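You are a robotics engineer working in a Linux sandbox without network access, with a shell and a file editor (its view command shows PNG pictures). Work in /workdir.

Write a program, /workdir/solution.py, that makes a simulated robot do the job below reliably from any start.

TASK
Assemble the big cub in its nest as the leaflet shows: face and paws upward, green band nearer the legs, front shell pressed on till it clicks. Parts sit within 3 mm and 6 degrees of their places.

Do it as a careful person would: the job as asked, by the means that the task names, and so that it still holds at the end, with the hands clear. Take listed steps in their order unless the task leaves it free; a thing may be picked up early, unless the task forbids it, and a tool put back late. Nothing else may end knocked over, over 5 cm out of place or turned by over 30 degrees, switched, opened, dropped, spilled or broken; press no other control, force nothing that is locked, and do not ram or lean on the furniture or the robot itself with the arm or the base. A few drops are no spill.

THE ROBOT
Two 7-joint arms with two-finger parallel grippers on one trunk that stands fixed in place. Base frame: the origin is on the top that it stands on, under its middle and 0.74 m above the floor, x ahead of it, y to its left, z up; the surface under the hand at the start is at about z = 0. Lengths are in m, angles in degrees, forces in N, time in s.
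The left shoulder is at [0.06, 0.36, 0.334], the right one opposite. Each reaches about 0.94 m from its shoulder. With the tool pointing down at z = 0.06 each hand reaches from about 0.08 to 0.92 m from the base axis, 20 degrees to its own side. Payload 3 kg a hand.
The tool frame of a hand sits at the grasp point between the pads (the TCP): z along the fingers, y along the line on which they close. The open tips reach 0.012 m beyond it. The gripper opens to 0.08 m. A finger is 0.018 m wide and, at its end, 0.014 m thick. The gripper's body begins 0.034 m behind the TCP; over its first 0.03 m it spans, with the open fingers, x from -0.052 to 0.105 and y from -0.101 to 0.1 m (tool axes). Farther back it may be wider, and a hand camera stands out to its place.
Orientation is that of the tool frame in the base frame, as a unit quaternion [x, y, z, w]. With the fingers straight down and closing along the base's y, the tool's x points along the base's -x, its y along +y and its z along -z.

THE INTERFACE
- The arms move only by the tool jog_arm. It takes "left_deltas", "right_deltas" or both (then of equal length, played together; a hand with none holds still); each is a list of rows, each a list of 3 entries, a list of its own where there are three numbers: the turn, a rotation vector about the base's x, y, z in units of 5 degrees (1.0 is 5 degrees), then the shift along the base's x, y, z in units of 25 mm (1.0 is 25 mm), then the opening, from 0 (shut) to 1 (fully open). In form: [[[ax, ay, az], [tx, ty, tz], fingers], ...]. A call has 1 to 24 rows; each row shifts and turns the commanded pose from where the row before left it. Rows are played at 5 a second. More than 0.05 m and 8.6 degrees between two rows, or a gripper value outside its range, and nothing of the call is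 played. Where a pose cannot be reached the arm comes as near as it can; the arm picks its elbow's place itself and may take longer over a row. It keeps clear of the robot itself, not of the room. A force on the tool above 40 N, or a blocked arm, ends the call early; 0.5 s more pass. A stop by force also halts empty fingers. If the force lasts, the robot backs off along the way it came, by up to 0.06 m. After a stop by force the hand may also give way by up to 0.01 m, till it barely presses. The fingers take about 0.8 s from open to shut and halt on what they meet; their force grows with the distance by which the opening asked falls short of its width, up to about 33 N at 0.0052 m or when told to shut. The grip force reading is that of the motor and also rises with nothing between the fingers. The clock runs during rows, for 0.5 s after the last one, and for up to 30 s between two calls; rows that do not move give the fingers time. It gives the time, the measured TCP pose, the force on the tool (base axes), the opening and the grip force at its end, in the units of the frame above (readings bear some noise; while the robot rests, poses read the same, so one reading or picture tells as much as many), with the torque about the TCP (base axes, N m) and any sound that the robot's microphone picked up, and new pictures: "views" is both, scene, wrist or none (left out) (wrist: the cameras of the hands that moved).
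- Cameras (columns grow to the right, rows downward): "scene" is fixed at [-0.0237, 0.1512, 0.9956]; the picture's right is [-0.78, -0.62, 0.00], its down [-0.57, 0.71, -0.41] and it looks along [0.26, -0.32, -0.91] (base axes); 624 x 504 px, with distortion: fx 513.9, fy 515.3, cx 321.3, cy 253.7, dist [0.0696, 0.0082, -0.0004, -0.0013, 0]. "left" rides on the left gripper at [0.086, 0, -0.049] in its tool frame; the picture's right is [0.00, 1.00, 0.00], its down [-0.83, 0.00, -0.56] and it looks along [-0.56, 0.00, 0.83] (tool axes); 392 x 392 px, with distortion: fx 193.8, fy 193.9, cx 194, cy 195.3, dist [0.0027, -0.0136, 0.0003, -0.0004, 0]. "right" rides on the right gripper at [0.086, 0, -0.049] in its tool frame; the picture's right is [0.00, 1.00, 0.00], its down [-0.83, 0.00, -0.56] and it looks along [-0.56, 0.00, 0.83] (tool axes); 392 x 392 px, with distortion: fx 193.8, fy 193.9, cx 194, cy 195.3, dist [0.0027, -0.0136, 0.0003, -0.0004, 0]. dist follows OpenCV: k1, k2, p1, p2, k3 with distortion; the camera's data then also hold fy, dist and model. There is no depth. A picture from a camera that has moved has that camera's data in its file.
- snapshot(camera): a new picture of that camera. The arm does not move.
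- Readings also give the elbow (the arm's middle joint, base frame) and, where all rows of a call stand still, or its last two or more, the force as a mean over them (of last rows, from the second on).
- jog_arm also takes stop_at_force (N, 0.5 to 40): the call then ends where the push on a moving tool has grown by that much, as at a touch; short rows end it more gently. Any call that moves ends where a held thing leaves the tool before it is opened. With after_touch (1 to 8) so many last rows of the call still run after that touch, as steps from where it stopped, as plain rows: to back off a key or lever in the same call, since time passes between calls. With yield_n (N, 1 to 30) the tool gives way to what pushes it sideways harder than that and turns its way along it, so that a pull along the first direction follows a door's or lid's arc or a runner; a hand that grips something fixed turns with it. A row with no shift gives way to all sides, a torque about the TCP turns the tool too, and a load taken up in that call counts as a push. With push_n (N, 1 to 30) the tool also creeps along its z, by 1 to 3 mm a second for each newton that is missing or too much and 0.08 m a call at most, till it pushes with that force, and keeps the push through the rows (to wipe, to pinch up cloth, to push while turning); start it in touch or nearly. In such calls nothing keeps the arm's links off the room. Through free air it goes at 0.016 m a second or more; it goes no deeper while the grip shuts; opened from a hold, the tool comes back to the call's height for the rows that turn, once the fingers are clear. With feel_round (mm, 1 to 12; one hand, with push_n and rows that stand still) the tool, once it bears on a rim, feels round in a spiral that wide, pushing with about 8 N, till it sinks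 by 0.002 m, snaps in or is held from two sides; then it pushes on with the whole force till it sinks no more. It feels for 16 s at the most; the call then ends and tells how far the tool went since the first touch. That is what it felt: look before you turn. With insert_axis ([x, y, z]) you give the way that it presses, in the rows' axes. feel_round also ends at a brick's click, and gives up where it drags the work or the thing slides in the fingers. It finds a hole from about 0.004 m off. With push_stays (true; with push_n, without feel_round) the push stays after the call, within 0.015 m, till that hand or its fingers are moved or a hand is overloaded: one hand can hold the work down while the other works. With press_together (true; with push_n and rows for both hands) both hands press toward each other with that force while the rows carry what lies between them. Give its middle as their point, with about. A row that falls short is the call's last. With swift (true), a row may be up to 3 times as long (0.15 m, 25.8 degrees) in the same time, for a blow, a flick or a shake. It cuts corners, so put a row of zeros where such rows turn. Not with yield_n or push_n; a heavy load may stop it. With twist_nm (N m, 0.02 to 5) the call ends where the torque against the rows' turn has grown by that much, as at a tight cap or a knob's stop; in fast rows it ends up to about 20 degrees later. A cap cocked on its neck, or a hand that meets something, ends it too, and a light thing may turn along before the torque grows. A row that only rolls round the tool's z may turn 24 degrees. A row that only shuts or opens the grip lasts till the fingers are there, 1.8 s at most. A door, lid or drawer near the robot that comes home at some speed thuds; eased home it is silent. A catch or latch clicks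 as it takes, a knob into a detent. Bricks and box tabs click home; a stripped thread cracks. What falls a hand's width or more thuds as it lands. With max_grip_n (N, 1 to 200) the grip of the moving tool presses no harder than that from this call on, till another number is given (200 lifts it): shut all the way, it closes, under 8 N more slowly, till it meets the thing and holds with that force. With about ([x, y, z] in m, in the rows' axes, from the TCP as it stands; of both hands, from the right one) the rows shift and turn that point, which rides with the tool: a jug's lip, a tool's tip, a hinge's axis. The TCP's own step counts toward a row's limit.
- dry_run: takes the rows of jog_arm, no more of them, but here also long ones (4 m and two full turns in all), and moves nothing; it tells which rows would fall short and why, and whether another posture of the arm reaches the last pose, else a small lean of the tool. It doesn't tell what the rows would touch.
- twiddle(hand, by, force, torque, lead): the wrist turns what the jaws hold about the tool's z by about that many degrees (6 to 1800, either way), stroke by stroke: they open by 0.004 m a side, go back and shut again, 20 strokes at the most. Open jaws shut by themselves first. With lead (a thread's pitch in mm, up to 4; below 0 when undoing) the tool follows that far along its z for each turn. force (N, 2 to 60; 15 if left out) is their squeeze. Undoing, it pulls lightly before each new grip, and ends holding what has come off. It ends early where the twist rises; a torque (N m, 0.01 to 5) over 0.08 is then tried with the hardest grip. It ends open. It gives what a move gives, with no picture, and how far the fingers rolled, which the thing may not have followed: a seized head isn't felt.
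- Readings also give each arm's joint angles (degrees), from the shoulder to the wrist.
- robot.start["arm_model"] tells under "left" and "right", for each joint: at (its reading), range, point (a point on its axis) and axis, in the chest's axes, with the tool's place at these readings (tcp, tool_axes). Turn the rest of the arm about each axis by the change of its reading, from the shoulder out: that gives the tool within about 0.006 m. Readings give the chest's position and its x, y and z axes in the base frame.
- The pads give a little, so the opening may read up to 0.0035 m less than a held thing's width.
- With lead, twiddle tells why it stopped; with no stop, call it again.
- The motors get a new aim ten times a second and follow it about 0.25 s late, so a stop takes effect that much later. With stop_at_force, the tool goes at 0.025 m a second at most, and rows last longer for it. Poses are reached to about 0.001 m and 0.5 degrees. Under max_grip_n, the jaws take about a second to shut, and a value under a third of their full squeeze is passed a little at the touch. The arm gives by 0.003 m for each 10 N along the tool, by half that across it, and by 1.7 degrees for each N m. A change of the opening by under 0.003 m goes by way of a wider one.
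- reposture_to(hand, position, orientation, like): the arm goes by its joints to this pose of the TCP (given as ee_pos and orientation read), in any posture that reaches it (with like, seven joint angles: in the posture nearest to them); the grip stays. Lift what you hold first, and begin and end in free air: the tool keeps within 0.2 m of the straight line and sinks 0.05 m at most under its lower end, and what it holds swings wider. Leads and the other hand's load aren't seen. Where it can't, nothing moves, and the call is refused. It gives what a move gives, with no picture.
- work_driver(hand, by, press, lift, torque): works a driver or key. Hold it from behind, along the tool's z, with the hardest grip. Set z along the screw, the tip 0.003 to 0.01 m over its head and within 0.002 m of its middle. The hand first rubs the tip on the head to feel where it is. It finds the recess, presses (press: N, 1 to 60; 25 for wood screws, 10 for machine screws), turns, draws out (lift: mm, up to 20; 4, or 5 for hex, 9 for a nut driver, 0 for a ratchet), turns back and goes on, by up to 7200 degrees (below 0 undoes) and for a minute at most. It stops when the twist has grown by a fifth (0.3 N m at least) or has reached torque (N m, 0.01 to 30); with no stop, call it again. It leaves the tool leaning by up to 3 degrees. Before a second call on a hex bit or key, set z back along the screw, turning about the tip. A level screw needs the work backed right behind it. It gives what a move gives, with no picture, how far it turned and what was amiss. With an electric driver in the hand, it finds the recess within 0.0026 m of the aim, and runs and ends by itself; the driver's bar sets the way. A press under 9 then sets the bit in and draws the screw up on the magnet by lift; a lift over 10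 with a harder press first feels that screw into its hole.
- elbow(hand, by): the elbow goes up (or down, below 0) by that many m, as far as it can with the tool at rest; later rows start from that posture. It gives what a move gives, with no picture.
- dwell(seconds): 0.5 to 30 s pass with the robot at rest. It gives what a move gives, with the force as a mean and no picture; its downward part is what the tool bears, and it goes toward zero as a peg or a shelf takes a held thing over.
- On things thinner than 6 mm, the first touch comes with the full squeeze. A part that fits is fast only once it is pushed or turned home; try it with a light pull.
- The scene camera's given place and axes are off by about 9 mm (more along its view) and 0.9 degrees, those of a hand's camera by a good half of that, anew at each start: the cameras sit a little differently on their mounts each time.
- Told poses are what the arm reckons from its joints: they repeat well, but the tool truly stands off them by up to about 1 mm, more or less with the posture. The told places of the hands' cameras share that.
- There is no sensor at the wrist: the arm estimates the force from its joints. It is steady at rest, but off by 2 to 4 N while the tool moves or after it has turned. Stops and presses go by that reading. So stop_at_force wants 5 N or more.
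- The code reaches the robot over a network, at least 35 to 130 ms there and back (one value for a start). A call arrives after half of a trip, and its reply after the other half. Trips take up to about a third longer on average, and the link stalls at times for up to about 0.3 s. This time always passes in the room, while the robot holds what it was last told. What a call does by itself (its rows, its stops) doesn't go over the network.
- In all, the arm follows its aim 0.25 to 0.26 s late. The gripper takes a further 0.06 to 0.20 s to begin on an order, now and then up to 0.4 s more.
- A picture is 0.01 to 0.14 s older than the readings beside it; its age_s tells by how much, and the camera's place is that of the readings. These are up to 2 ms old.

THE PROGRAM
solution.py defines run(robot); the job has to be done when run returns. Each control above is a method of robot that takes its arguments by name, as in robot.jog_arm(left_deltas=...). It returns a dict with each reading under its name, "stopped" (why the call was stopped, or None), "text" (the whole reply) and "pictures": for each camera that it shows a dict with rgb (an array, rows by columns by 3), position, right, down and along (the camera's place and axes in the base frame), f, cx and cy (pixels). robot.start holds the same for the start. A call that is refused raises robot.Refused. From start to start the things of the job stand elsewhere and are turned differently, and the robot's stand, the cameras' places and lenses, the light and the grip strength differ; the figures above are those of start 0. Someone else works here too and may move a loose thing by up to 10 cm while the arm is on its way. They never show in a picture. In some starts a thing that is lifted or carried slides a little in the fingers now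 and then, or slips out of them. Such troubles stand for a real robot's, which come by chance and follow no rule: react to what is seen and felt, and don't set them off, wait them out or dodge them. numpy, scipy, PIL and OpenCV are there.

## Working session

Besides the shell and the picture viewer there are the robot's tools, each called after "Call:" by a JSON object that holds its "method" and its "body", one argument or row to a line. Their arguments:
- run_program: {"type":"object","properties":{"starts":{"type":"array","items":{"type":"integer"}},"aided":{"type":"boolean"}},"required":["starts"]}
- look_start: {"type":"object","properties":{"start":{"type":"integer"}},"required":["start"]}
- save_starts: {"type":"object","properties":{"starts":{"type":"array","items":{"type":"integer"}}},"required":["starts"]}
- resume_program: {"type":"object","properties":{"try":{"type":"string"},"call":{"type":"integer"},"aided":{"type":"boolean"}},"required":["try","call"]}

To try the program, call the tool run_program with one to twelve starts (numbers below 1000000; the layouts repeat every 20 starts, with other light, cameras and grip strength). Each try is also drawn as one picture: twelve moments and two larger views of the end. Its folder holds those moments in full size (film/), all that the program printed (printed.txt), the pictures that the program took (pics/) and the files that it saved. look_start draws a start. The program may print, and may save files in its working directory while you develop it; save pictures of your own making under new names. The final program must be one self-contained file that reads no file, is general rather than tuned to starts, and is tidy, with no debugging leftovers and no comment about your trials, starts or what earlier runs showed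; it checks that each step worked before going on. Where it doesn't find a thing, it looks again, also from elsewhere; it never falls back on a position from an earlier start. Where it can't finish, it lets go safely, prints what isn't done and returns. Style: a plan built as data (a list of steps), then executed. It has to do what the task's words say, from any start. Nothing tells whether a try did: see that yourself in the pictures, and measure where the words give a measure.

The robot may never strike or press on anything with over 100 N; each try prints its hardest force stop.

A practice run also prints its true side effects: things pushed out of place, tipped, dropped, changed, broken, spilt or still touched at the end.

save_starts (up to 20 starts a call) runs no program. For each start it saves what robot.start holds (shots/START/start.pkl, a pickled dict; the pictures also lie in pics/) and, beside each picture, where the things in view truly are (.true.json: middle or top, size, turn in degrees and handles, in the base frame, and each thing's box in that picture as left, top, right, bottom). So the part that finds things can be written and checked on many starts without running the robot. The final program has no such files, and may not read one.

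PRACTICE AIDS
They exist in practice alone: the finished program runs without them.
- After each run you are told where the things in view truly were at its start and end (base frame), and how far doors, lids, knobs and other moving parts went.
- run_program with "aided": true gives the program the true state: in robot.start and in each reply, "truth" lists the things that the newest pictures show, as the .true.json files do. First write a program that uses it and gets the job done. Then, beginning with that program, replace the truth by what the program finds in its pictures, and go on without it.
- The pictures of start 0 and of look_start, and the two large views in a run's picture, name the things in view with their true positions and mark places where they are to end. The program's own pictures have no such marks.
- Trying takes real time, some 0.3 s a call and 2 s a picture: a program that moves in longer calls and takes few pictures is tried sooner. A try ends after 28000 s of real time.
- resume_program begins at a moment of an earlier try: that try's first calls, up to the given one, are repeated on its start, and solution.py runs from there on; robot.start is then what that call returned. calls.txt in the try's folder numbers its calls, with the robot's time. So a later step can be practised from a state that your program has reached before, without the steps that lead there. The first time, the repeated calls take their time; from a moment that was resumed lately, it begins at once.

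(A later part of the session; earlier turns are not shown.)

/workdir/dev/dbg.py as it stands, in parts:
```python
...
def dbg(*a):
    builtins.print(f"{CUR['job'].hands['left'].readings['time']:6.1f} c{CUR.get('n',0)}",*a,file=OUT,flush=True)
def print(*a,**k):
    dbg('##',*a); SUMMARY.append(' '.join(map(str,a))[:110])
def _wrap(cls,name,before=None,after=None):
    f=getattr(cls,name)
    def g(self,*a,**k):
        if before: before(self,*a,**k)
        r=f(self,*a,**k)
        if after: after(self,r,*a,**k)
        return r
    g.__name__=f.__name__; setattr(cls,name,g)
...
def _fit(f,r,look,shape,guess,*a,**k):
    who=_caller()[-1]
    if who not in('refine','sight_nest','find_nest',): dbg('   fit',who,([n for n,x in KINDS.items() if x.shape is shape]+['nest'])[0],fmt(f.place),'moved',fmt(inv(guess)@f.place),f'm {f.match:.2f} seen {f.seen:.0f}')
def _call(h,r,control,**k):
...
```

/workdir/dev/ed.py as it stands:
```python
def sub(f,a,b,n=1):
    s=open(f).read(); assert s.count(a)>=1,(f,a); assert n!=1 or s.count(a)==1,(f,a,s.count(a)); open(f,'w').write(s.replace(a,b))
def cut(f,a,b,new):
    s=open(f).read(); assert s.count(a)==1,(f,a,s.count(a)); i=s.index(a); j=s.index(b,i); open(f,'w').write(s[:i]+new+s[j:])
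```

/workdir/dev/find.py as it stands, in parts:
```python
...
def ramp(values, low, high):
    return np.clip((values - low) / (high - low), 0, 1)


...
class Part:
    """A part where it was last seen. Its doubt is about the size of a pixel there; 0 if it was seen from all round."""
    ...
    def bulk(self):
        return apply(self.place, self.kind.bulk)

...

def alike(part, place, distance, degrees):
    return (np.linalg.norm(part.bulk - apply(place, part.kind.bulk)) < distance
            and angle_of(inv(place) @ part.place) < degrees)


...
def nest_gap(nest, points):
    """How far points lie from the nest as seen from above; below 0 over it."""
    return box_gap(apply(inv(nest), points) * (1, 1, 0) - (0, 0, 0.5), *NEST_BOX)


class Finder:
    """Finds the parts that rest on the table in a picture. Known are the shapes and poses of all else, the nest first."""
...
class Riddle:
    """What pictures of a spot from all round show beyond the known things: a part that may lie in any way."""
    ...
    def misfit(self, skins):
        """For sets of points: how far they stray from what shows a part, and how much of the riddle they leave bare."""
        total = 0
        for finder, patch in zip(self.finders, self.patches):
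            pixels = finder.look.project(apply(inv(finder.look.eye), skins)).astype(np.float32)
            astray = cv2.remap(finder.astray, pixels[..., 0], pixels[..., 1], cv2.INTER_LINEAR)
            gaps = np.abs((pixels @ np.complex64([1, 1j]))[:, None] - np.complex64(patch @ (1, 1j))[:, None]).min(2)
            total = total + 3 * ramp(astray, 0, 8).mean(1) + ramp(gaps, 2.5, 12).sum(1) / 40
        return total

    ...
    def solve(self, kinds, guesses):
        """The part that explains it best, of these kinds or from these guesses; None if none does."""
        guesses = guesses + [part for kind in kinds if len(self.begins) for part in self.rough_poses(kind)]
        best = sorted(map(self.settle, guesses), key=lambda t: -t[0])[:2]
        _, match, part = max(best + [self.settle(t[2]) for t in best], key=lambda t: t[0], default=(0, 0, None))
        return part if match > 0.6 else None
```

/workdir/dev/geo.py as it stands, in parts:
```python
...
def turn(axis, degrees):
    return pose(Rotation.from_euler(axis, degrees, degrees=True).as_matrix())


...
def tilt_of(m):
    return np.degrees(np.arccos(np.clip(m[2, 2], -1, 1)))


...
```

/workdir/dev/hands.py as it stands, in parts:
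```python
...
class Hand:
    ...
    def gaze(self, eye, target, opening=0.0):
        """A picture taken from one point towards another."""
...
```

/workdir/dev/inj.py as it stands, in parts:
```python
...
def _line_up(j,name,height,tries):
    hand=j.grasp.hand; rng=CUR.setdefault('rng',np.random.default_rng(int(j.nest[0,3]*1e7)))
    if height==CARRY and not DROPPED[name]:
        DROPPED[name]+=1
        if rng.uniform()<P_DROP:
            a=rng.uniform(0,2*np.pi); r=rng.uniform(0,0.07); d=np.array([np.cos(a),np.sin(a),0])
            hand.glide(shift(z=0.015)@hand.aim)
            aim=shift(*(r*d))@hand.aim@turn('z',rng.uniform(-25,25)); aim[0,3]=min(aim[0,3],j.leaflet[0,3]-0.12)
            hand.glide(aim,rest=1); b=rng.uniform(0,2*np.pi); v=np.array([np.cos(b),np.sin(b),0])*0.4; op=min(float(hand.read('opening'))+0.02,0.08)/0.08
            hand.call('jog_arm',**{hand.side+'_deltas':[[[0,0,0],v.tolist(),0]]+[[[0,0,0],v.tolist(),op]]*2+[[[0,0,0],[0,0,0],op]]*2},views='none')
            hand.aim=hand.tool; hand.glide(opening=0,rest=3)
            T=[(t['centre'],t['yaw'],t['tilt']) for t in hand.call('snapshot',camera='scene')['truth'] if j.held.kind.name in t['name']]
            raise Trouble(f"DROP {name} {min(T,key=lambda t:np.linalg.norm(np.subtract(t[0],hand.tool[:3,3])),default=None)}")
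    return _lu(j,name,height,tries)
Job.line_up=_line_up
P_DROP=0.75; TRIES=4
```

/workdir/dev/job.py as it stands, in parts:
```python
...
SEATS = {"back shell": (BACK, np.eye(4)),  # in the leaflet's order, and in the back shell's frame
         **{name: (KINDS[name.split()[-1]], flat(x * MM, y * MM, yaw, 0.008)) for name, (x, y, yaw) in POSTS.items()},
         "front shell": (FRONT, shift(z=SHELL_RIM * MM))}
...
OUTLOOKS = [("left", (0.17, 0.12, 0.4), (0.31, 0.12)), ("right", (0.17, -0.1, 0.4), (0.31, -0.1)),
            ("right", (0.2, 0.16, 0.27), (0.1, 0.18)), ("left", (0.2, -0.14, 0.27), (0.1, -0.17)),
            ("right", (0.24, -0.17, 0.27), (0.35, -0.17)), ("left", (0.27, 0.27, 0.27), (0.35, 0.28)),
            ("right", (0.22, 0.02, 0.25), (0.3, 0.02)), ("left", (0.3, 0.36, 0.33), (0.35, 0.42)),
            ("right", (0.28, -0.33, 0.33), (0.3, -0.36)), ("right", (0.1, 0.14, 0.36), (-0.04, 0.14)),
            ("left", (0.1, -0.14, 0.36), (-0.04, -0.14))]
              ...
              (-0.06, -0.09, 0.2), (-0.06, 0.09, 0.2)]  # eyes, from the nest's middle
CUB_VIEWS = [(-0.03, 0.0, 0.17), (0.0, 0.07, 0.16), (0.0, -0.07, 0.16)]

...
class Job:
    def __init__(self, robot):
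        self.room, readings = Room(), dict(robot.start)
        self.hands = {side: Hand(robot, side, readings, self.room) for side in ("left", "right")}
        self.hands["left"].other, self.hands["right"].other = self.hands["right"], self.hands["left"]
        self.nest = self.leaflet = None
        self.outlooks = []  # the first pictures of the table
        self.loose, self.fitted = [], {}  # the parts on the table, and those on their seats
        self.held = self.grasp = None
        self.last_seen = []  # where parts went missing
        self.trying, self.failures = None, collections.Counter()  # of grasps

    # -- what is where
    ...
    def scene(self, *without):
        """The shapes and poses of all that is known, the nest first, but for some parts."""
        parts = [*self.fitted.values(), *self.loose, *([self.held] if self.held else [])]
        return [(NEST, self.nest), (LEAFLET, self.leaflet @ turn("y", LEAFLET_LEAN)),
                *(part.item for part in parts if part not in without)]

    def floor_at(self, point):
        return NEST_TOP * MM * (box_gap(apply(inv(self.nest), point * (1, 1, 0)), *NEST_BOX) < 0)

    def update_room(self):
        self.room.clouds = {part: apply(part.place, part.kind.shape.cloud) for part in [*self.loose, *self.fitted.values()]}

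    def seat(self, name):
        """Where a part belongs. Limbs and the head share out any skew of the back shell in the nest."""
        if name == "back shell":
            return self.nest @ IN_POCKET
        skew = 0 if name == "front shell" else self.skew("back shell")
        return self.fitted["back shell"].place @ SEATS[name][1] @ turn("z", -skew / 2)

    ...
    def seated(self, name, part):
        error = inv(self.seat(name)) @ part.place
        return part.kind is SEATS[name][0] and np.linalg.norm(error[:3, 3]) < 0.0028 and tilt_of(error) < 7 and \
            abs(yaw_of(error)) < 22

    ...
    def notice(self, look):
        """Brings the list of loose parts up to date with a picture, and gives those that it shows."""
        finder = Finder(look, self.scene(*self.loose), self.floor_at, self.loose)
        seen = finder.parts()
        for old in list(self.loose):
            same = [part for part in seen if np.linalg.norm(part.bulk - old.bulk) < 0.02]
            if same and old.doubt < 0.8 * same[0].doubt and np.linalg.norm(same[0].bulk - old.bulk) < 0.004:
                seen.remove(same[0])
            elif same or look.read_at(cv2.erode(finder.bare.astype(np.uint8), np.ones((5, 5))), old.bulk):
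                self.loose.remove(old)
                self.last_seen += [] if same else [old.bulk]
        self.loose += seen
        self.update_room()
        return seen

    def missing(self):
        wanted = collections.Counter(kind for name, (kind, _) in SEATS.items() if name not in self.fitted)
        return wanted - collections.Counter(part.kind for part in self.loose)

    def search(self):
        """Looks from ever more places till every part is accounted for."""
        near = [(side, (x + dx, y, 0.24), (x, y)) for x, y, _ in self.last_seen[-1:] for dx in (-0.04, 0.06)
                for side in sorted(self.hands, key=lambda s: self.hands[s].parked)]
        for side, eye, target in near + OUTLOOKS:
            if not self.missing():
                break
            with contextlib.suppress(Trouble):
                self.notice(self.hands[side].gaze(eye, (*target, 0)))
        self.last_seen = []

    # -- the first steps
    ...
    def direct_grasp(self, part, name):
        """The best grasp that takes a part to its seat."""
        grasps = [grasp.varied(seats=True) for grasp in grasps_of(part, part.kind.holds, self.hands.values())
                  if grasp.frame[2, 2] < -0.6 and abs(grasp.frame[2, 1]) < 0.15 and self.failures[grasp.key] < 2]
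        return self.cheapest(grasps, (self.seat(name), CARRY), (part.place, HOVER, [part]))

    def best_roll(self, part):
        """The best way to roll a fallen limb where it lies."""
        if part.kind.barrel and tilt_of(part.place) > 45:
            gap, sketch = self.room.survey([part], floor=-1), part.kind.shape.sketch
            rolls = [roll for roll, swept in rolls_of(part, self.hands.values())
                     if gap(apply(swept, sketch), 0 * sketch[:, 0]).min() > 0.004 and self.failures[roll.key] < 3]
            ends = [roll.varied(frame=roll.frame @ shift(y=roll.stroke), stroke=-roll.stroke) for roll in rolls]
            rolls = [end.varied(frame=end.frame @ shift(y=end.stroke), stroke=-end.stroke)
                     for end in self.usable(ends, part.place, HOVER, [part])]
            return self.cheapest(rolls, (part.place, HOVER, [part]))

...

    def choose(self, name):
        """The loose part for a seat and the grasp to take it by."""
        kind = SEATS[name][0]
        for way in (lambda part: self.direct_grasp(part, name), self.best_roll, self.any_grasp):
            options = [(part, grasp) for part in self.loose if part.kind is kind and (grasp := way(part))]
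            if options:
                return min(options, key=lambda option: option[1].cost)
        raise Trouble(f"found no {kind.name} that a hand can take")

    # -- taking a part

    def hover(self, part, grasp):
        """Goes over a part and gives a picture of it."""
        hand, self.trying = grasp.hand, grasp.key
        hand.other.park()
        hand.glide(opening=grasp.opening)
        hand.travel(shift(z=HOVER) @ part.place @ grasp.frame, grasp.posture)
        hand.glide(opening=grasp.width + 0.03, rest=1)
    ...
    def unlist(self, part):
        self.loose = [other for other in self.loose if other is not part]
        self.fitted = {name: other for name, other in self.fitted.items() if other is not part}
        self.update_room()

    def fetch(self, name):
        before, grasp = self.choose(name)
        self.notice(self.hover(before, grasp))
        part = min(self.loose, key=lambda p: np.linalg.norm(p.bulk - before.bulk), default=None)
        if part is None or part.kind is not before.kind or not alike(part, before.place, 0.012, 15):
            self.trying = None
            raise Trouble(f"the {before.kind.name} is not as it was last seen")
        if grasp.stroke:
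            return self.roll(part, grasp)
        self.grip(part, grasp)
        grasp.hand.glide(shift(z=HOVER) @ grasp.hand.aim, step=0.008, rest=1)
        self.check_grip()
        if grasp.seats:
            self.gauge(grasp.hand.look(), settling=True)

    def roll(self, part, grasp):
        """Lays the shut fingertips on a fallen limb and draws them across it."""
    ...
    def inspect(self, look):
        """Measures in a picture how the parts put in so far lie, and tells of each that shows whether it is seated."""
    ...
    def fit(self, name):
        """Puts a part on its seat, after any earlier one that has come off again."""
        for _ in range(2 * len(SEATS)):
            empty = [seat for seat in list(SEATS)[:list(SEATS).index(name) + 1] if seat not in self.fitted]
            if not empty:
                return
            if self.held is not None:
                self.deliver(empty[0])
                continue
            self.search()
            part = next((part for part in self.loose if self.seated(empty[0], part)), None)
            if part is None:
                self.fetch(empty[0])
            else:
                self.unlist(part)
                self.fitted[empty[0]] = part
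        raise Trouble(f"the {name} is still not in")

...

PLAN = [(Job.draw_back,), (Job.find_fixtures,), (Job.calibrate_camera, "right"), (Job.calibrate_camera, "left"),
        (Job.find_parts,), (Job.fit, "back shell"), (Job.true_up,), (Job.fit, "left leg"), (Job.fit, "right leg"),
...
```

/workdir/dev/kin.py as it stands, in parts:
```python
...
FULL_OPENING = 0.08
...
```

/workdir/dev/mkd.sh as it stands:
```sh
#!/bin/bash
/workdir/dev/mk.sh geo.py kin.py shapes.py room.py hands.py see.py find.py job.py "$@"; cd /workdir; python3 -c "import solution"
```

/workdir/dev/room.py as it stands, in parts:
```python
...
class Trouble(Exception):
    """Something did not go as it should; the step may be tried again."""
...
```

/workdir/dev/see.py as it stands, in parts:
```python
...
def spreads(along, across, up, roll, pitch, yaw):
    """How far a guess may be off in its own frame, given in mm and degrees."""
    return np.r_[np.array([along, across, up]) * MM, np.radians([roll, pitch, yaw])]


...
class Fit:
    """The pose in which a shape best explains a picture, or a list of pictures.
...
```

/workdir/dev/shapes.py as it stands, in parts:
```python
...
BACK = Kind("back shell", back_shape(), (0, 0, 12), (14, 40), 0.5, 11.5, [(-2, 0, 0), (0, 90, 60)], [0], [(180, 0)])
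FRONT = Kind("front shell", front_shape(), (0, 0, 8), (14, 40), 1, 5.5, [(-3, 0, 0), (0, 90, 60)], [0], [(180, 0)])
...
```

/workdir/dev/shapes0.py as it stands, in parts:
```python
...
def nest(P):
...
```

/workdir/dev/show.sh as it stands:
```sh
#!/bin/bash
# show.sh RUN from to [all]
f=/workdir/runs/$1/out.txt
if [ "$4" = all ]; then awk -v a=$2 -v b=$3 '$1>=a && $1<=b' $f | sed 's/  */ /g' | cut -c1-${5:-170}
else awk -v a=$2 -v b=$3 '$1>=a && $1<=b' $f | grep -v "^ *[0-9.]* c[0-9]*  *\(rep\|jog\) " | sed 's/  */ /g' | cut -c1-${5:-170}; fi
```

View /tmp/v.png

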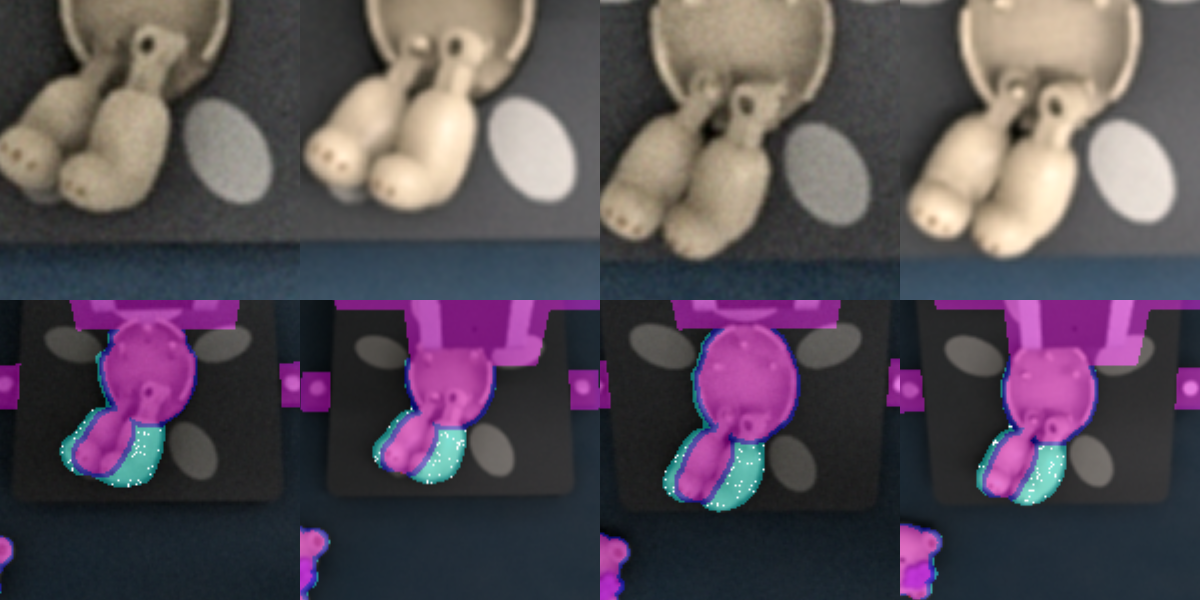

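```bash
cd /workdir/dev; python3 - <<'E'
from ed import *
sub('find.py',"total = total + 3 * ramp(astray, 0, 8).mean(1) + ramp(gaps, 2.5, 12).sum(1) / 40","total = total + 5 * ramp(astray, 0, 8).mean(1) + ramp(gaps, 2.5, 10).sum(1) / 40")
cut('job.py','def alike(part','PLAN = [','')
cut('job.py','    def floor_at(self','    def update_room','')
sub('job.py','''CUB_VIEWS = [''','''SIDE_VIEWS = [(0.0, 0.09, 0.15), (0.0, -0.09, 0.15), (-0.09, 0.0, 0.15), (0.06, 0.0, 0.17), (0.0, 0.0, 0.18),
              (-0.07, 0.08, 0.16), (-0.07, -0.08, 0.16), (-0.11, 0.0, 0.21)]  # eyes, from a spot on the table
CUB_VIEWS = [''')
sub('job.py','''        self.last_seen = []  # where parts went missing
''','''        self.last_seen = []  # where parts went missing
        self.riddles = []  # where something was seen but not made out
''')
sub('job.py','''        finder = Finder(look, self.scene(*self.loose), self.floor_at, self.loose)
        seen = finder.parts()
        for old in list(self.loose):
''','''        resting = [part for part in self.loose if part.doubt]
        finder = Finder(look, self.scene(*resting), resting)
        seen = finder.parts()
        self.riddles += finder.riddles
        for old in resting:
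''')
sub('job.py','''        for side, eye, target in near + OUTLOOKS:
            if not self.missing():
                break
            with contextlib.suppress(Trouble):
                self.notice(self.hands[side].gaze(eye, (*target, 0)))
        self.last_seen = []
''','''        studied = []

        def study_riddles(within):
            for spot in sorted(self.riddles, key=lambda spot: nest_gap(self.nest, spot)):
                taken = studied + [part.bulk for part in self.loose]
                if self.missing() and nest_gap(self.nest, spot) < within and spot[0] < self.leaflet[0, 3] + 0.02 \\
                        and len(studied) < 5 and all(np.linalg.norm(spot - other) > 0.035 for other in taken):
                    studied.append(spot)
                    self.study(spot)

        for side, eye, target in near + OUTLOOKS:
            study_riddles(0.03)
            if self.missing():
                with contextlib.suppress(Trouble):
                    self.notice(self.hands[side].gaze(eye, (*target, 0)))
        self.riddles.append(self.nest[:3, 3] + (0, 0, 0.03))
        study_riddles(0.4)
        self.last_seen, self.riddles = [], []

    def study(self, spot):
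        """Looks at a spot from all round for a missing part that may lie in any way, or may have fallen into place."""
        looks = []
        for hand, offset in itertools.product(sorted(self.hands.values(), key=lambda hand: hand.parked), SIDE_VIEWS):
            if len(looks) < 4:
                with contextlib.suppress(Trouble):
                    looks.append(hand.gaze(spot + offset, spot, opening=FULL_OPENING))
                    self.inspect(looks[-1])
        seats = [Part(kind, self.seat(name) @ turn("z", yaw)) for name, (kind, _) in SEATS.items()
                 if name not in self.fitted and (self.fitted or kind is BACK) and kind in self.missing()
                 for yaw in ((0, 180) if kind in (BACK, FRONT) else (0,))]
        part = Riddle(looks, self.scene(), spot).solve(self.missing(), seats) if len(looks) > 2 else None
        self.loose += [part] if part else []
        self.update_room()
''')
cut('job.py','    def choose(self, name):','    # -- taking a part','''    def choose(self, name):
        """The loose part to take next and the grasp for it: one for this seat, unless another lies in the nest."""
        kind = SEATS[name][0]
        strays = [part for part in self.loose if nest_gap(self.nest, part.bulk) < 0]
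        parts = strays or [part for part in self.loose if part.kind is kind]
        for way in (lambda part: part.kind is kind and self.direct_grasp(part, name), self.best_roll, self.any_grasp):
            options = [(part, grasp) for part in parts if (grasp := way(part))]
            if options:
                return min(options, key=lambda option: option[1].cost)
        raise Trouble(f"found no {(parts[0].kind if parts else kind).name} that a hand can take")

''')
sub('job.py','''        if part.kind.barrel and tilt_of(part.place) > 45:
''','''        if part.kind.barrel and tilt_of(part.place) > 45 and part.bulk[2] < 0.012 and abs(part.place[2, 0]) < 0.2:
''')
sub('job.py','''        self.notice(self.hover(before, grasp))
''','''        look = self.hover(before, grasp)
        self.notice(look)
''')
sub('job.py','''        if grasp.stroke:
            return self.roll(part, grasp)
''','''        fit = Fit(look, part.kind.shape, part.place, spreads(2, 2, 0.5, 1, 1, 3), self.scene(part), 6, grasp.pinch)
        if fit.seen > 40 and fit.match < (0.65 if part.doubt else 0.4):
            self.unlist(part)
            self.study(part.bulk)
            raise Trouble(f"the {part.kind.name} does not lie as it seemed to")
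        if grasp.stroke:
            return self.roll(part, grasp)
''')
sub('job.py','''            part = next((part for part in self.loose if self.seated(empty[0], part)), None)
''','''            part = next((part for part in self.loose if self.seated(empty[0], part)), None)
''')
E
cat >> dbg.py <<'E'
_wrap(Job,'study',before=lambda j,spot:dbg('=== study',spot.round(3),[k.name for k in j.missing()]),after=lambda j,r,spot:print('studied',[(p.kind.name,(p.bulk*1000).round().tolist(),round(tilt_of(p.place))) for p in j.loose if not p.doubt]))
E
sed -i "s/if who not in('refine',/if who not in('refine','settle',/" dbg.py; cat inj.py | head -3 >/dev/null
sed -i 's/r=rng.uniform(0,0.07)/r=rng.uniform(0,0.06)/; s/P_DROP=0.75; TRIES=4/P_DROP=0.85; TRIES=7/' inj.py; ./mkd.sh dbg.py inj.py
```

```text
(no output)
```

Call:
{"method": "run_program", "body": {
  "starts": [9,10,13,14,15,16],
  "aided": true
}}

```text
start 9: the program ran to its end; ended at 1335 s after 844 calls; force stops 0; side effects: none; picture: runs/026_start9/film.png
truly, at the start (base frame, m): back shell middle [0.265, 0.204, 0.014], turned -78.0 degrees; big cub arm middle [0.406, 0.01, 0.009], turned -139.0 degrees; big cub arm middle [0.394, -0.098, 0.009], turned 93.0 degrees; big cub leg middle [0.237, -0.058, 0.014], turned -148.0 degrees; big cub leg middle [0.315, -0.062, 0.014], turned -52.0 degrees; big cub head middle [0.181, 0.189, 0.018], turned 164.0 degrees; front shell middle [0.354, 0.222, 0.009], turned -104.0 degrees; big cub leaflet middle [0.575, 0.107, 0.133], turned -91.0 degrees; top plate middle [0.345, -0.395, 0.007], turned -87.0 degrees
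truly, at the end (base frame, m): back shell middle [0.29, 0.079, 0.024], turned -92.0 degrees; big cub arm middle [0.309, 0.111, 0.027], turned -28.0 degrees; big cub arm middle [0.308, 0.047, 0.027], turned -149.0 degrees; big cub leg middle [0.253, 0.062, 0.032], turned 113.0 degrees; big cub leg middle [0.256, 0.1, 0.032], turned 59.0 degrees; big cub head middle [0.275, -0.114, 0.018], turned -156.0 degrees; front shell middle [0.354, 0.222, 0.009], turned -104.0 degrees
8], 79.0, 69) | studied [('arm', [356.0, 184.0, 8.0], 68)] | set aside arm 68 | the arm is not as it was last seen | DROP right arm ([0.27, 0.05, 0.032], 157.0, 64) | studied [('arm', [271.0, 41.0, 29.0], 62)] | set aside arm 61 | DROP head ([0.282, 0.079, 0.05], -97.0, 14) | studied [] | studied [] | studied [] | studied [] | studied [('head', [283.0, 38.0, 37.0], 32)] | the fingers met something on their way to the head | the fingers met something on their way to the head | the fingers met something on their way to the head | the fingers met something on their way to the head | the fingers met something on their way to the head | set aside head 32 | set aside head 0 | set aside head 0 | set aside head 0 | set aside head 0 | set aside head 0 | set aside head 0 | the head is still not in | not done: fit head, true up, fit front shell, press home, true up, stand clear | yaws -7 -2 2 -3 15 cpu 305

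start 10: the program ran to its end; ended at 384 s after 219 calls; force stops 0; side effects: none; picture: runs/026_start10/film.png
truly, at the start (base frame, m): back shell middle [0.281, 0.166, 0.014], turned -88.0 degrees; big cub arm middle [0.243, -0.173, 0.009], turned 98.0 degrees; big cub arm middle [0.113, -0.06, 0.009], turned 5.0 degrees; big cub leg middle [0.414, -0.191, 0.014], turned 11.0 degrees; big cub leg middle [0.354, -0.252, 0.014], turned 110.0 degrees; big cub head middle [0.364, 0.2, 0.018], turned 83.0 degrees; front shell middle [0.403, 0.113, 0.009], turned 102.0 degrees; big cub leaflet middle [0.575, 0.022, 0.133], turned -84.0 degrees; top plate middle [0.345, -0.495, 0.007], turned -87.0 degrees
truly, at the end (base frame, m): back shell middle [0.305, 0.09, 0.016], turned -97.0 degrees; big cub arm middle [0.243, -0.173, 0.009], turned 98.0 degrees; big cub arm middle [0.113, -0.06, 0.009], turned 5.0 degrees; big cub leg middle [0.414, -0.191, 0.014], turned 11.0 degrees; big cub leg middle [0.354, -0.252, 0.014], turned 110.0 degrees; big cub head middle [0.364, 0.2, 0.018], turned 83.0 degrees; front shell middle [0.403, 0.113, 0.009], turned 102.0 degrees
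the back shell is not as it was last seen | the right arm left its route: stopped (right hand): the held thing left the tool; the commanded pose is now th | the back shell is not as it was last seen | studied [] | the back shell does not lie as it seemed to | studied [] | the back shell does not lie as it seemed to | studied [] | studied [] | the back shell does not lie as it seemed to | studied [('back shell', [304.0, 90.0, 18.0], 166)] | studied [] | the back shell does not lie as it seemed to | not done: fit back shell, true up, fit left leg, fit right leg, fit left arm, fit right arm, fit head, true up | yaws  cpu 126

start 13: the program ran to its end; ended at 924 s after 359 calls; force stops 0; side effects: none; picture: runs/026_start13/film.png
truly, at the start (base frame, m): back shell middle [0.124, 0.198, 0.014], turned -49.0 degrees; big cub arm middle [0.258, -0.236, 0.009], turned 74.0 degrees; big cub arm middle [0.359, -0.112, 0.009], turned 59.0 degrees; big cub leg middle [0.341, -0.056, 0.014], turned 105.0 degrees; big cub leg middle [0.192, -0.119, 0.014], turned -19.0 degrees; big cub head middle [0.108, 0.029, 0.018], turned -70.0 degrees; front shell middle [0.313, 0.243, 0.009], turned -28.0 degrees; big cub leaflet middle [0.525, -0.004, 0.133], turned -97.0 degrees; top plate middle [0.295, -0.395, 0.007], turned -87.0 degrees
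truly, at the end (base frame, m): back shell middle [0.24, 0.08, 0.024], turned -86.0 degrees; big cub arm middle [0.254, 0.122, 0.027], turned -159.0 degrees; big cub arm middle [0.359, -0.112, 0.009], turned 59.0 degrees; big cub leg middle [0.207, 0.058, 0.032], turned 121.0 degrees; big cub leg middle [0.206, 0.1, 0.032], turned 57.0 degrees; big cub head middle [0.108, 0.029, 0.018], turned -70.0 degrees; front shell middle [0.313, 0.243, 0.009], turned -28.0 degrees; big cub leaflet middle [0.525, -0.004, 0.133], turned -97.0 degrees
route for the arm | found no clear route for the arm | found no clear route for the arm | found no clear route for the arm | found no clear route for the arm | found no clear route for the arm | found no clear route for the arm | found no clear route for the arm | found no clear route for the arm | found no clear route for the arm | found no clear route for the arm | found no clear route for the arm | found no clear route for the arm | found no clear route for the arm | found no clear route for the arm | studied [] | found no clear route for the arm | found no clear route for the arm | found no clear route for the arm | the left hand could not get where it should | found no clear route for the arm | found no clear route for the arm | found no clear route for the arm | not done: fit left arm, fit right arm, fit head, true up, fit front shell, press home, true up, stand clear | yaws 3 -1 0 cpu 703

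start 14: the program ran to its end; ended at 1381 s after 819 calls; force stops 0; side effects: none; picture: runs/026_start14/film.png
truly, at the start (base frame, m): back shell middle [0.195, 0.129, 0.014], turned -65.0 degrees; big cub arm middle [0.393, -0.12, 0.009], turned -11.0 degrees; big cub leg middle [0.256, -0.132, 0.014], turned -73.0 degrees; big cub leg middle [0.322, -0.226, 0.014], turned 0.0 degrees; big cub head middle [0.367, 0.327, 0.018], turned -141.0 degrees; front shell middle [0.383, 0.171, 0.009], turned -122.0 degrees; big cub leaflet middle [0.561, 0.01, 0.133], turned -94.0 degrees; top plate middle [0.345, -0.445, 0.007], turned -87.0 degrees
truly, at the end (base frame, m): back shell middle [0.29, 0.03, 0.024], turned -95.0 degrees; big cub arm middle [0.276, 0.202, 0.009], turned -23.0 degrees; big cub arm middle [0.393, -0.12, 0.009], turned -11.0 degrees; big cub leg middle [0.259, 0.055, 0.032], turned 48.0 degrees; big cub leg middle [0.254, 0.012, 0.032], turned 117.0 degrees; big cub head middle [0.367, 0.327, 0.018], turned -141.0 degrees; front shell middle [0.383, 0.171, 0.009], turned -122.0 degrees
 | studied [] | found no clear route for the arm | studied [] | found no clear route for the arm | the right arm left its route: it took another posture | studied [] | studied [] | studied [('leg', [297.0, 38.0, 31.0], 114)] | set aside leg 114 | the left arm left its route: stopped (left hand): the held thing left the tool; the commanded pose is now the  | DROP right leg ([0.242, 0.039, 0.035], 102.0, 81) | studied [('leg', [244.0, 31.0, 30.0], 80)] | set aside leg 81 | DROP left arm ([0.261, 0.078, 0.026], 37.0, 16) | studied [('arm', [256.0, 85.0, 27.0], 15)] | set aside arm 15 | cannot see the nest | cannot see the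 nest | set aside arm 0 | cannot see the nest | cannot see the nest | set aside arm 0 | cannot see the nest | cannot see the nest | set aside arm 0 | not done: fit left arm, fit right arm, fit head, true up, fit front shell, press home, true up, stand clear | yaws -6 -13 -2 cpu 391

start 15: the program ran to its end; ended at 1501 s after 824 calls; force stops 0; side effects: none; picture: runs/026_start15/film.png
truly, at the start (base frame, m): back shell middle [0.112, 0.13, 0.014], turned -72.0 degrees; big cub arm middle [0.2, -0.213, 0.009], turned 172.0 degrees; big cub arm middle [0.0, -0.194, 0.009], turned 4.0 degrees; big cub leg middle [0.107, -0.171, 0.014], turned -170.0 degrees; big cub leg middle [0.246, -0.279, 0.014], turned 165.0 degrees; big cub head middle [0.007, 0.121, 0.018], turned -73.0 degrees; big cub leaflet middle [0.402, -0.082, 0.133], turned -85.0 degrees; top plate middle [0.195, -0.495, 0.007], turned -87.0 degrees
truly, at the end (base frame, m): back shell middle [0.139, -0.021, 0.024], turned -91.0 degrees; big cub arm middle [0.156, -0.054, 0.027], turned -159.0 degrees; big cub arm middle [0.155, 0.013, 0.027], turned -18.0 degrees; big cub leg middle [0.105, -0.041, 0.032], turned 121.0 degrees; big cub leg middle [0.104, -0.002, 0.032], turned 67.0 degrees; big cub head middle [0.184, -0.021, 0.036], turned -90.0 degrees; front shell middle [0.191, 0.15, 0.009], turned -44.0 degrees
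moved | the robot refused reposture_to: it found no way there; nothing moved | found no clear route for the arm | the arm does not line up with its seat | set aside arm 111 | DROP right arm ([0.072, -0.148, 0.008], 83.0, 111) | the robot refused reposture_to: it found no way there; nothing moved | the robot refused reposture_to: it found no way there; nothing moved | set aside arm 111 | DROP head ([0.18, -0.011, 0.04], -88.0, 18) | studied [('head', [186.0, -11.0, 35.0], 18)] | set aside head 19 | DROP front shell ([0.09, 0.11, 0.009], -83.0, 0) | the right arm left its route: it took another posture | cannot see the nest | cannot see the nest | set aside front shell 0 | cannot see the nest | cannot see the nest | set aside front shell 0 | cannot see the nest | cannot see the nest | set aside front shell 0 | not done: fit front shell, press home, true up, stand clear | yaws -1 1 2 3 1 -0 cpu 428

start 16: the program ran to its end; ended at 895 s after 564 calls; force stops 0; side effects: none; picture: runs/026_start16/film.png
truly, at the start (base frame, m): back shell middle [0.112, 0.085, 0.014], turned -79.0 degrees; big cub arm middle [0.198, -0.12, 0.009], turned -126.0 degrees; big cub arm middle [0.321, -0.102, 0.009], turned 108.0 degrees; big cub leg middle [0.335, -0.151, 0.014], turned -108.0 degrees; big cub leg middle [0.278, -0.221, 0.014], turned 177.0 degrees; big cub head middle [0.029, 0.112, 0.018], turned 172.0 degrees; front shell middle [0.311, 0.22, 0.009], turned -121.0 degrees; big cub leaflet middle [0.515, -0.071, 0.133], turned -93.0 degrees; top plate middle [0.295, -0.445, 0.007], turned -87.0 degrees; cavity insert middle [0.205, -0.437, 0.011], turned -96.0 degrees
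truly, at the end (base frame, m): back shell middle [0.241, 0.03, 0.024], turned -91.0 degrees; big cub arm middle [0.257, 0.063, 0.027], turned -21.0 degrees; big cub arm middle [0.257, -0.004, 0.027], turned -161.0 degrees; big cub leg middle [0.206, 0.05, 0.032], turned 61.0 degrees; big cub leg middle [0.206, 0.01, 0.032], turned 119.0 degrees; big cub head middle [0.029, 0.112, 0.018], turned 172.0 degrees; front shell middle [0.311, 0.22, 0.009], turned -121.0 degrees
d no way there; nothing moved | set aside leg 1 | DROP right leg ([0.234, -0.017, 0.032], 118.0, 0) | studied [('leg', [225.0, -22.0, 27.0], 0)] | studied [('arm', [313.0, -106.0, 9.0], 3)] | the arm does not lie as it seemed to | DROP left arm ([0.256, 0.058, 0.031], 121.0, 101) | studied [('arm', [257.0, 66.0, 29.0], 104)] | set aside arm 104 | DROP right arm ([0.279, -0.015, 0.027], 176.0, 3) | studied [('arm', [279.0, -25.0, 27.0], 3)] | set aside arm 3 | the left arm left its route: it took another posture | found no clear route for the arm | found no clear route for the arm | the robot refused reposture_to: it found no way there; nothing moved | found no clear route for the arm | the robot refused reposture_to: it found no way there; nothing moved | found no clear route for the arm | not done: fit head, true up, fit front shell, press home, true up, stand clear | yaws -1 0 -1 -1 -1 cpu 203
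```

```bash
cd /workdir/dev; ./show.sh 026_start16 770 900 all 200 | tail -40; echo; grep -n "no clear route" ../runs/026_start13/out.txt | head -3; 
```

```text
 848.8 c544 rep l hover [287.4 111.3 101.7] [-52. -8. -6.4] F [ 0.6 0.3 -0.3] op 0.0603 [ 42 -3 13 168 47 9 -44] 
 850.6 c545 rep l hover [169.3 61.7 90.7] [-74. -13. -4.8] F [ 0.3 -0.8 -1.5] op 0.0603 [ 58 1 26 166 89 2 -80] 
 850.6 c545 ## the left arm left its route: it took another posture
 850.6 c545 === choose head [ 34. 135.9 0. ] [-97.4 0. 0. ] ('left', 'head', 33, 0, 0, 0) 93 0.0612 
 851.8 c546 jog l hover [169.5 61.6 90.9] [-74.6 -13.1 -4.7] F [-0.3 -0.6 -1.5] op 0.0603 
 851.8 c546 ## found no clear route for the arm
 851.8 c546 === choose head [ 34. 135.9 0. ] [-97.4 0. 0. ] ('right', 'head', 33, 0, 0, -10) 137 0.0612 
 857.4 c547 rep l go [279.4 -3.9 237.7] [-56.2 -21. -23.4] F [-1.4 -1.6 -3.1] op 0.0603 [ 39 -18 17 157 59 34 -53] 
 858.9 c548 rep l go [356.5 124.3 385.5] [-39.4 -11.3 -19.3] F [ 0. -1.1 -1.5] op 0.0603 [ 19 -38 9 148 30 66 -27] 
 860.4 c549 rep l go [300.2 360.1 500.5] [ 0.3 -0.1 -0.3] F [ 1.8 -1.5 -0.8] op 0.0603 [ 0 -57 0 139 0 97 0] 
 862.0 c550 jog r hover [ 299.7 -359.8 500.3] [0.1 0.1 0.1] F [ 0.2 -0.3 -4.7] op 0.0609 
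 862.0 c550 ## found no clear route for the arm
 862.0 c550 === choose head [ 34. 135.9 0. ] [-97.4 0. 0. ] ('left', 'head', 33, 0, 0, -10) 158 0.0612 
 868.5 c551 jog l hover [300.5 359.5 500.4] [ 0.1 0.1 -0.1] F [ 1.7 -1.6 0.2] op 0.0603 
 874.4 c552 rep l hover [374.4 262.1 327.9] [-39. -0.6 -1.7] F [ 2.9 -0.9 1.6] op 0.0603 [-12 -44 26 155 21 68 -40] 
 876.1 c553 rep l hover [349.6 285.8 156.5] [-66.7 -0.2 -0. ] F [-1.1 -1.2 -0.4] op 0.0603 [-27 -33 54 171 45 39 -82] 
 877.9 c554 rep l hover [315.8 132.2 166.7] [-79.1 -19.2 -0.6] F [ 0.4 -0.2 -0.8] op 0.0603 [ 8 -23 41 169 67 28 -91] 
 879.6 c555 rep l hover [221.7 47.4 152.1] [-84.8 -26.2 -4.9] F [ 0.4 -1.3 -2.5] op 0.0603 [ 42 -14 29 167 88 18 -99] 
 881.2 c556 rep l hover [112.5 42.4 113.2] [-89.4 -21.5 -6.2] F [-1. -0.7 -3.5] op 0.0603 [ 73 -5 19 165 108 7 -105] 
 881.2 c557 REFUSED left [73, -5, 19, 165, 108, 7, -105] [112, 4, 3, 163, 131, -4, -114] [0, -56, 0, 139, 0, 97, 0]
 881.2 c557 ## the robot refused reposture_to: it found no way there; nothing moved
 881.2 c557 === choose head [ 34. 135.9 0. ] [-97.4 0. 0. ] ('left', 'head', 33, 0, 0, 0) 164 0.0612 
 882.8 c558 jog l hover [112.7 42.4 113.3] [-89.4 -21.4 -6.3] F [-1.5 -0.5 -3.6] op 0.0603 
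 882.8 c558 ## found no clear route for the arm
 882.8 c558 === choose head [ 34. 135.9 0. ] [-97.4 0. 0. ] ('left', 'head', 33, -20, 0, -10) 117 0.0673 ASIDE
 888.0 c559 jog l hover [112.7 42.4 113.2] [-89.4 -21.4 -6.3] F [-1.4 -0.6 -3.2] op 0.0673 
 888.0 c560 REFUSED left [73, -5, 19, 165, 108, 7, -105] [112, 8, -1, 163, 126, 1, -133] [0, -56, 0, 139, 0, 97, 0]
 888.0 c560 ## the robot refused reposture_to: it found no way there; nothing moved
 888.0 c560 === choose head [ 34. 135.9 0. ] [-97.4 0. 0. ] ('right', 'head', 33, 0, 0, -10) 207 0.0612 
 890.8 c561 rep l go [230.8 -39.9 276. ] [-65.7 -33. -28.2] F [-1.3 -0.3 -3.6] op 0.0673 [ 48 -22 13 157 72 37 -70] 
 892.4 c562 rep l go [331.3 96.2 406.9] [-47.4 -17.4 -24.7] F [-0.6 -0.5 -2.2] op 0.0673 [ 25 -40 6 148 36 67 -35] 
 894.0 c563 rep l go [300.1 359.8 500.1] [ 0.2 -0.1 0.1] F [ 1.6 -1.5 1.3] op 0.0673 [ 0 -57 0 139 0 97 0] 
 894.7 c564 jog r hover [ 299.7 -359.8 500.3] [0.1 0.1 0.1] F [-0.8 0.1 -6.5] op 0.0609 
 894.7 c564 ## found no clear route for the arm
 894.7 c564 ## not done: fit head, true up, fit front shell, press home, true up, stand clear
 894.7 c564 final back shell [ 0.5 -0.2 -0. ] [-1.1 0. 0. ]
 894.7 c564 final left leg [-0.2 -0.5 0.4] [0.4 0. 0.1]
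 894.7 c564 final right leg [-0.9 -0.2 0.1] [-1.1 -0.2 0.2]
 894.7 c564 final left arm [-0.2 -0.5 0. ] [-0.8 -1.1 0. ]
 894.7 c564 final right arm [ 0.3 0.1 -0. ] [-0.7 -0. 0. ]

580: 534.3 c345 ## found no clear route for the arm
581: 534.3 c345 ## found no clear route for the arm
582: 534.3 c345 ## found no clear route for the arm
```

```bash
cd /workdir/dev; grep "##\|=== " ../runs/026_start13/out.txt | uniq -f 2 | cut -c1-170 | head -50; cat kin.py | sed -n 1,124p
```

```text
  67.0 c48 === choose back shell [123.3 196.3   0. ] [41.9  0.   0. ] ('right', 'back shell', 0, 90, 0, -10) 98 0.0717 
 111.2 c73 ## DROP back shell ([0.24, 0.08, 0.025], -71.0, 3)
 117.6 c78 === study [0.24  0.079 0.02 ] ['back shell']
 139.2 c95 ## studied [('back shell', [240.0, 79.0, 23.0], 4)]
 149.7 c99 ## the back shell is turned by 19.0 degrees
 166.3 c112 === choose left leg [360.8 -51.    0. ] [-164.2    0.     0. ] ('right', 'leg', 30, 0, 0, 0) 12 0.0337 
 198.7 c132 ## DROP left leg ([0.232, 0.197, 0.008], -48.0, 119)
 204.9 c137 === choose left leg [ 185.  -139.6    0. ] [71.  0.  0.] ('right', 'leg', 30, 0, 0, 10) 32 0.0337 
 249.4 c165 === choose right leg [251.4 209.6   8.6] [-116.8   -6.    99. ] ('right', 'leg', 24, 0, 0, -30) 53 0.0369 ASIDE
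 259.5 c171 === study [0.229 0.186 0.01 ] ['leg']
 288.7 c190 ## studied [('leg', [230.0, 186.0, 12.0], 119)]
 288.7 c190 ## the leg does not lie as it seemed to
 288.7 c190 === choose right leg [252.8 208.9  11.3] [-120.8   -9.5  119.9] ('right', 'leg', 24, 0, 0, -20) 32 0.0354 ASIDE
 312.9 c200 ## set aside leg 119
 328.2 c211 === choose right leg [244.4 -68.    8.6] [-116.6   -6.    99. ] ('left', 'leg', 'roll', 99, 0) 6 0.014 ASIDE
 362.2 c230 === choose right leg [250.3 -71.   -0. ] [-112.7    0.     0. ] ('left', 'leg', 30, 0, 0, 0) 3 0.0337 
 388.5 c249 ## DROP right leg ([0.215, 0.021, 0.032], 85.0, 0)
 394.7 c254 === study [0.199 0.017 0.02 ] ['leg']
 414.3 c270 ## studied [('leg', [205.0, 22.0, 27.0], 13)]
 414.3 c270 === choose right leg [235.3  17.3  18.3] [174.4   0.2  13.2] ('left', 'leg', 24, 0, 0, 0) 30 0.0344 ASIDE
 437.7 c281 ## set aside leg 8
 451.9 c291 === choose right leg [ 240.  -113.3   -0. ] [130.1   0.    0. ] ('left', 'leg', 30, 0, 0, -10) 23 0.0337 
 491.1 c319 === choose left arm [ 277.1 -241.2    0. ] [163.7   0.    0. ] ('left', 'arm', 30, 0, 0, 0) 21 0.0308 
 526.5 c339 ## DROP left arm ([0.254, 0.122, 0.027], -159.0, 100)
 532.3 c344 === study [0.256 0.11  0.02 ] ['arm']
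 534.3 c345 ## found no clear route for the arm
 534.3 c345 ## studied []
 567.1 c346 ## found no clear route for the arm
 567.1 c346 === study [0.239 0.08  0.029] ['arm']
 598.7 c347 ## found no clear route for the arm
 598.7 c347 ## studied []
 598.7 c347 === choose left arm [ 375.5 -119.9   -0. ] [151.1   0.    0. ] ('right', 'arm', 30, 0, 0, 10) 24 0.0308 
 598.7 c347 ## found no clear route for the arm
 598.7 c347 ## the left hand could not get where it should
 631.6 c348 ## found no clear route for the arm
 631.6 c348 === study [0.239 0.08  0.029] ['arm']
 663.0 c349 ## found no clear route for the arm
 663.0 c349 ## studied []
 663.0 c349 === choose left arm [ 375.5 -119.9   -0. ] [151.1   0.    0. ] ('left', 'arm', 30, 0, 0, 10) 35 0.0308 
 695.0 c350 ## found no clear route for the arm
 697.7 c351 === study [0.239 0.08  0.029] ['arm']
 729.1 c352 ## found no clear route for the arm
 729.1 c352 ## studied []
 729.1 c352 === choose left arm [ 375.5 -119.9   -0. ] [151.1   0.    0. ] ('right', 'arm', 30, 0, 0, 20) 39 0.0308 
 729.1 c352 ## found no clear route for the arm
 729.1 c352 ## the left hand could not get where it should
 762.0 c353 ## found no clear route for the arm
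 762.0 c353 === study [0.239 0.08  0.029] ['arm']
 793.4 c354 ## found no clear route for the arm
 793.4 c354 ## studied []
from geo import *


# ---------------------------------------------------------------- the arms and the room

DOWN = turn("y", 180)  # fingers straight down, the hand's camera towards the robot
MOUNT = pose(Rotation.from_matrix([[0, -0.82706, -0.56213], [1, 0, 0], [0, -0.56213, 0.82706]]).as_matrix(),
             (0.086, 0, -0.0488))  # a hand's camera in its tool frame, as told
FULL_OPENING = 0.08
TIP = 0.012  # how far the fingertips reach beyond the TCP
FOOT_ROOM = 0.045  # the robot lets no wrist or hand come nearer to the foot of an arm

# Balls (x, y, z, radius) that cover the hand, in the tool frame, and one finger, from its pad's face.
HAND_BALLS = np.array([(0, y, z, 0.024) for y in np.linspace(-0.079, 0.079, 7) for z in (-0.057, -0.08)]
                      + [(0.092, 0, -0.069, 0.023), (0.055, 0, -0.087, 0.016), (-0.034, 0, -0.066, 0.025),
                         (0, 0, -0.13, 0.048), (0, 0.065, -0.135, 0.033)])
FINGER_BALLS = np.array([(x, y, z, 0.0045) for x in (-0.0048, 0.0048) for y in (0.004, 0.010) for z in (0.0078, 0)]
                        + [(0, 0.012, -0.011, 0.011), (0, 0.017, -0.026, 0.012)])


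def box_gap(points, low, high):
    """Signed distance of points from an upright box."""
    d = np.maximum(np.asarray(low) - points, points - high)
    return np.linalg.norm(np.maximum(d, 0), axis=-1) + np.minimum(d.max(-1), 0)


def post_gap(points, radius, top):
    """Signed distance of points from a cylinder that stands on the origin."""
    side, above = np.hypot(points[..., 0], points[..., 1]) - radius, points[..., 2] - top
    return np.hypot(np.maximum(side, 0), np.maximum(above, 0)) + np.minimum(np.maximum(side, above), 0)


def mast_gap(points):
    return np.minimum.reduce([post_gap(points, 0.05, 0.07), post_gap(points, 0.02, 2.0),
                              box_gap(points, (-0.09, -0.028, 0.07), (0.06, 0.028, 0.11))])


def ball_gaps(a, ra, b, rb):
    """The least gap between two sets of balls, for each leading index."""
    d = (a * a).sum(-1)[..., :, None] + (b * b).sum(-1)[..., None, :] - 2 * a @ np.swapaxes(b, -1, -2)
    return (np.sqrt(np.maximum(d, 0)) - ra[:, None] - rb).min((-1, -2))


class Linkage:
    """One arm's kinematics. Postures are arrays of seven joint angles in degrees, many at a time."""

    def __init__(self, start, side):
        model = start["arm_model"][side]
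        chest = pose(np.array(start["chest axes"]).T, start["chest position"])
        self.at, self.limits = np.array(model["at"]), np.array(model["range"]) + (3, -3)
        self.pivots, self.axes = apply(chest, model["point"]), np.array(model["axis"]) @ chest[:3, :3].T
        self.axes /= np.linalg.norm(self.axes, axis=1, keepdims=True)
        self.tool_at = pose(Rotation.from_quat(start[side + "_orientation"]).as_matrix(), start[side + "_ee_pos"])
        self.cross = np.cross(np.eye(3), self.axes[:, None])
        shoulder, upper, elbow, wrist, flange = self.pivots[[0, 2, 3, 4, 6]]
        across, up = self.axes[[1, 3, 5]], np.array([0, 0, 1.0])
        fore = self.axes[4] * np.sign(self.axes[4] @ (wrist - elbow))
        foot = shoulder * (1, 1, 0)
        balls = [(0, foot + d, r) for d, r in (((0, 0, 0.04), 0.076), ((-0.05, 0, 0.02), 0.088),
                                                ((-0.09, 0, 0.02), 0.07), ((0, 0, 0.12), 0.064))]
        balls += [(1, shoulder - up * d, 0.06) for d in (0.14, 0.07)]
        balls += [(1, shoulder + across[0] * d, 0.06) for d in (-0.07, 0, 0.07)]
        balls += [(2, shoulder + (upper - shoulder) * k, 0.06) for k in (0.25, 0.45, 0.65)]
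        balls += [(3, (shoulder + 5 * upper + 6 * elbow) / 12, 0.06)]
        balls += [(3, elbow + across[1] * d, 0.058) for d in (-0.055, 0, 0.055)]
        balls += [(5, wrist - fore * d + across[2] * e, r) for d, e, r in (
            (0.31, 0, 0.06), (0.24, 0, 0.058), (0.18, 0.045, 0.048), (0.12, 0.08, 0.036), (0.06, 0.09, 0.038),
            (0, 0.078, 0.052), (0, 0.01, 0.054))]
        balls += [(6, flange - self.tool_at[:3, 2] * d, 0.048) for d in (0.09, 0.14)]
        balls += [(7, apply(self.tool_at, b[:3]), b[3]) for b in HAND_BALLS]
        self.link, self.balls, self.radii = (np.array(v) for v in zip(*balls))
        self.foot = np.c_[self.balls, self.radii][self.link == 0]

    def frames(self, postures):
        """How each link has moved from its place at the start."""
        a = np.radians(np.atleast_2d(postures) - self.at)[..., None, None]
        steps = np.tile(np.eye(4), (len(a), 7, 1, 1))
        steps[..., :3, :3] += np.sin(a) * self.cross + (1 - np.cos(a)) * (self.cross @ self.cross)
        steps[..., :3, 3] = self.pivots - (steps[..., :3, :3] @ self.pivots[..., None])[..., 0]
        out = np.tile(np.eye(4), (len(a), 8, 1, 1))
        for i in range(7):
            out[:, i + 1] = out[:, i] @ steps[:, i]
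        return out

    def tool(self, postures):
        return self.frames(postures)[:, 7] @ self.tool_at

    def body(self, postures):
        """The tool's poses and the centres of the balls that cover the arm."""
        frames = self.frames(postures)
        own = frames[:, self.link]
        return frames[:, 7] @ self.tool_at, (own[..., :3, :3] @ self.balls[..., None])[..., 0] + own[..., :3, 3]

    def solve(self, targets, seeds, rounds=30):
        """From each seed a posture that reaches its target, and whether it does."""
        q = np.clip(np.atleast_2d(seeds), *self.limits.T).astype(float)
        for _ in range(rounds + 1):
            frames = self.frames(q)
            tool = frames[:, 7] @ self.tool_at
            spin = Rotation.from_matrix(targets[..., :3, :3] @ np.swapaxes(tool[:, :3, :3], 1, 2)).as_rotvec()
            error = np.c_[targets[..., :3, 3] - tool[:, :3, 3], 0.3 * spin]
            reached = np.linalg.norm(error, axis=1) < 5e-4
            if reached.all():
                break
            axes = (frames[:, :7, :3, :3] @ self.axes[..., None])[..., 0]
            pivots = (frames[:, :7, :3, :3] @ self.pivots[..., None])[..., 0] + frames[:, :7, :3, 3]
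            jac = np.concatenate([np.cross(axes, tool[:, None, :3, 3] - pivots), 0.3 * axes], 2)
            for _ in range(2):
                step = (jac @ np.linalg.solve(np.swapaxes(jac, 1, 2) @ jac + 2e-4 * np.eye(6), error[..., None]))[..., 0]
                jac[((q <= self.limits[:, 0]) & (step < 0)) | ((q >= self.limits[:, 1]) & (step > 0))] = 0
            step *= np.minimum(1, 0.5 / (np.abs(step).max(1, keepdims=True) + 1e-9))
            q = np.clip(q + np.degrees(step) * ~reached[:, None], *self.limits.T)
        return q, reached

    def own_gap(self, balls, other, other_posture):
        """How clear postures are of the arm's own root, of the mast and of the other arm."""
        root, moving = self.link <= 2, self.link >= 2
        far = (self.link >= 6) | ((self.link == 5) & (np.linalg.norm(self.balls - self.pivots[4], axis=1) < 0.13))
        feet = np.concatenate([self.foot, other.foot])
        return np.minimum.reduce([
            ball_gaps(balls[:, far], self.radii[far], balls[:, root], self.radii[root]),
            ball_gaps(balls[:, far], self.radii[far], feet[:, :3], feet[:, 3] + FOOT_ROOM) + 0.02,
            ball_gaps(balls[:, moving], self.radii[moving], other.body(other_posture)[1][0], other.radii),
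            (mast_gap(balls[:, moving]) - self.radii[moving]).min(1)])
```

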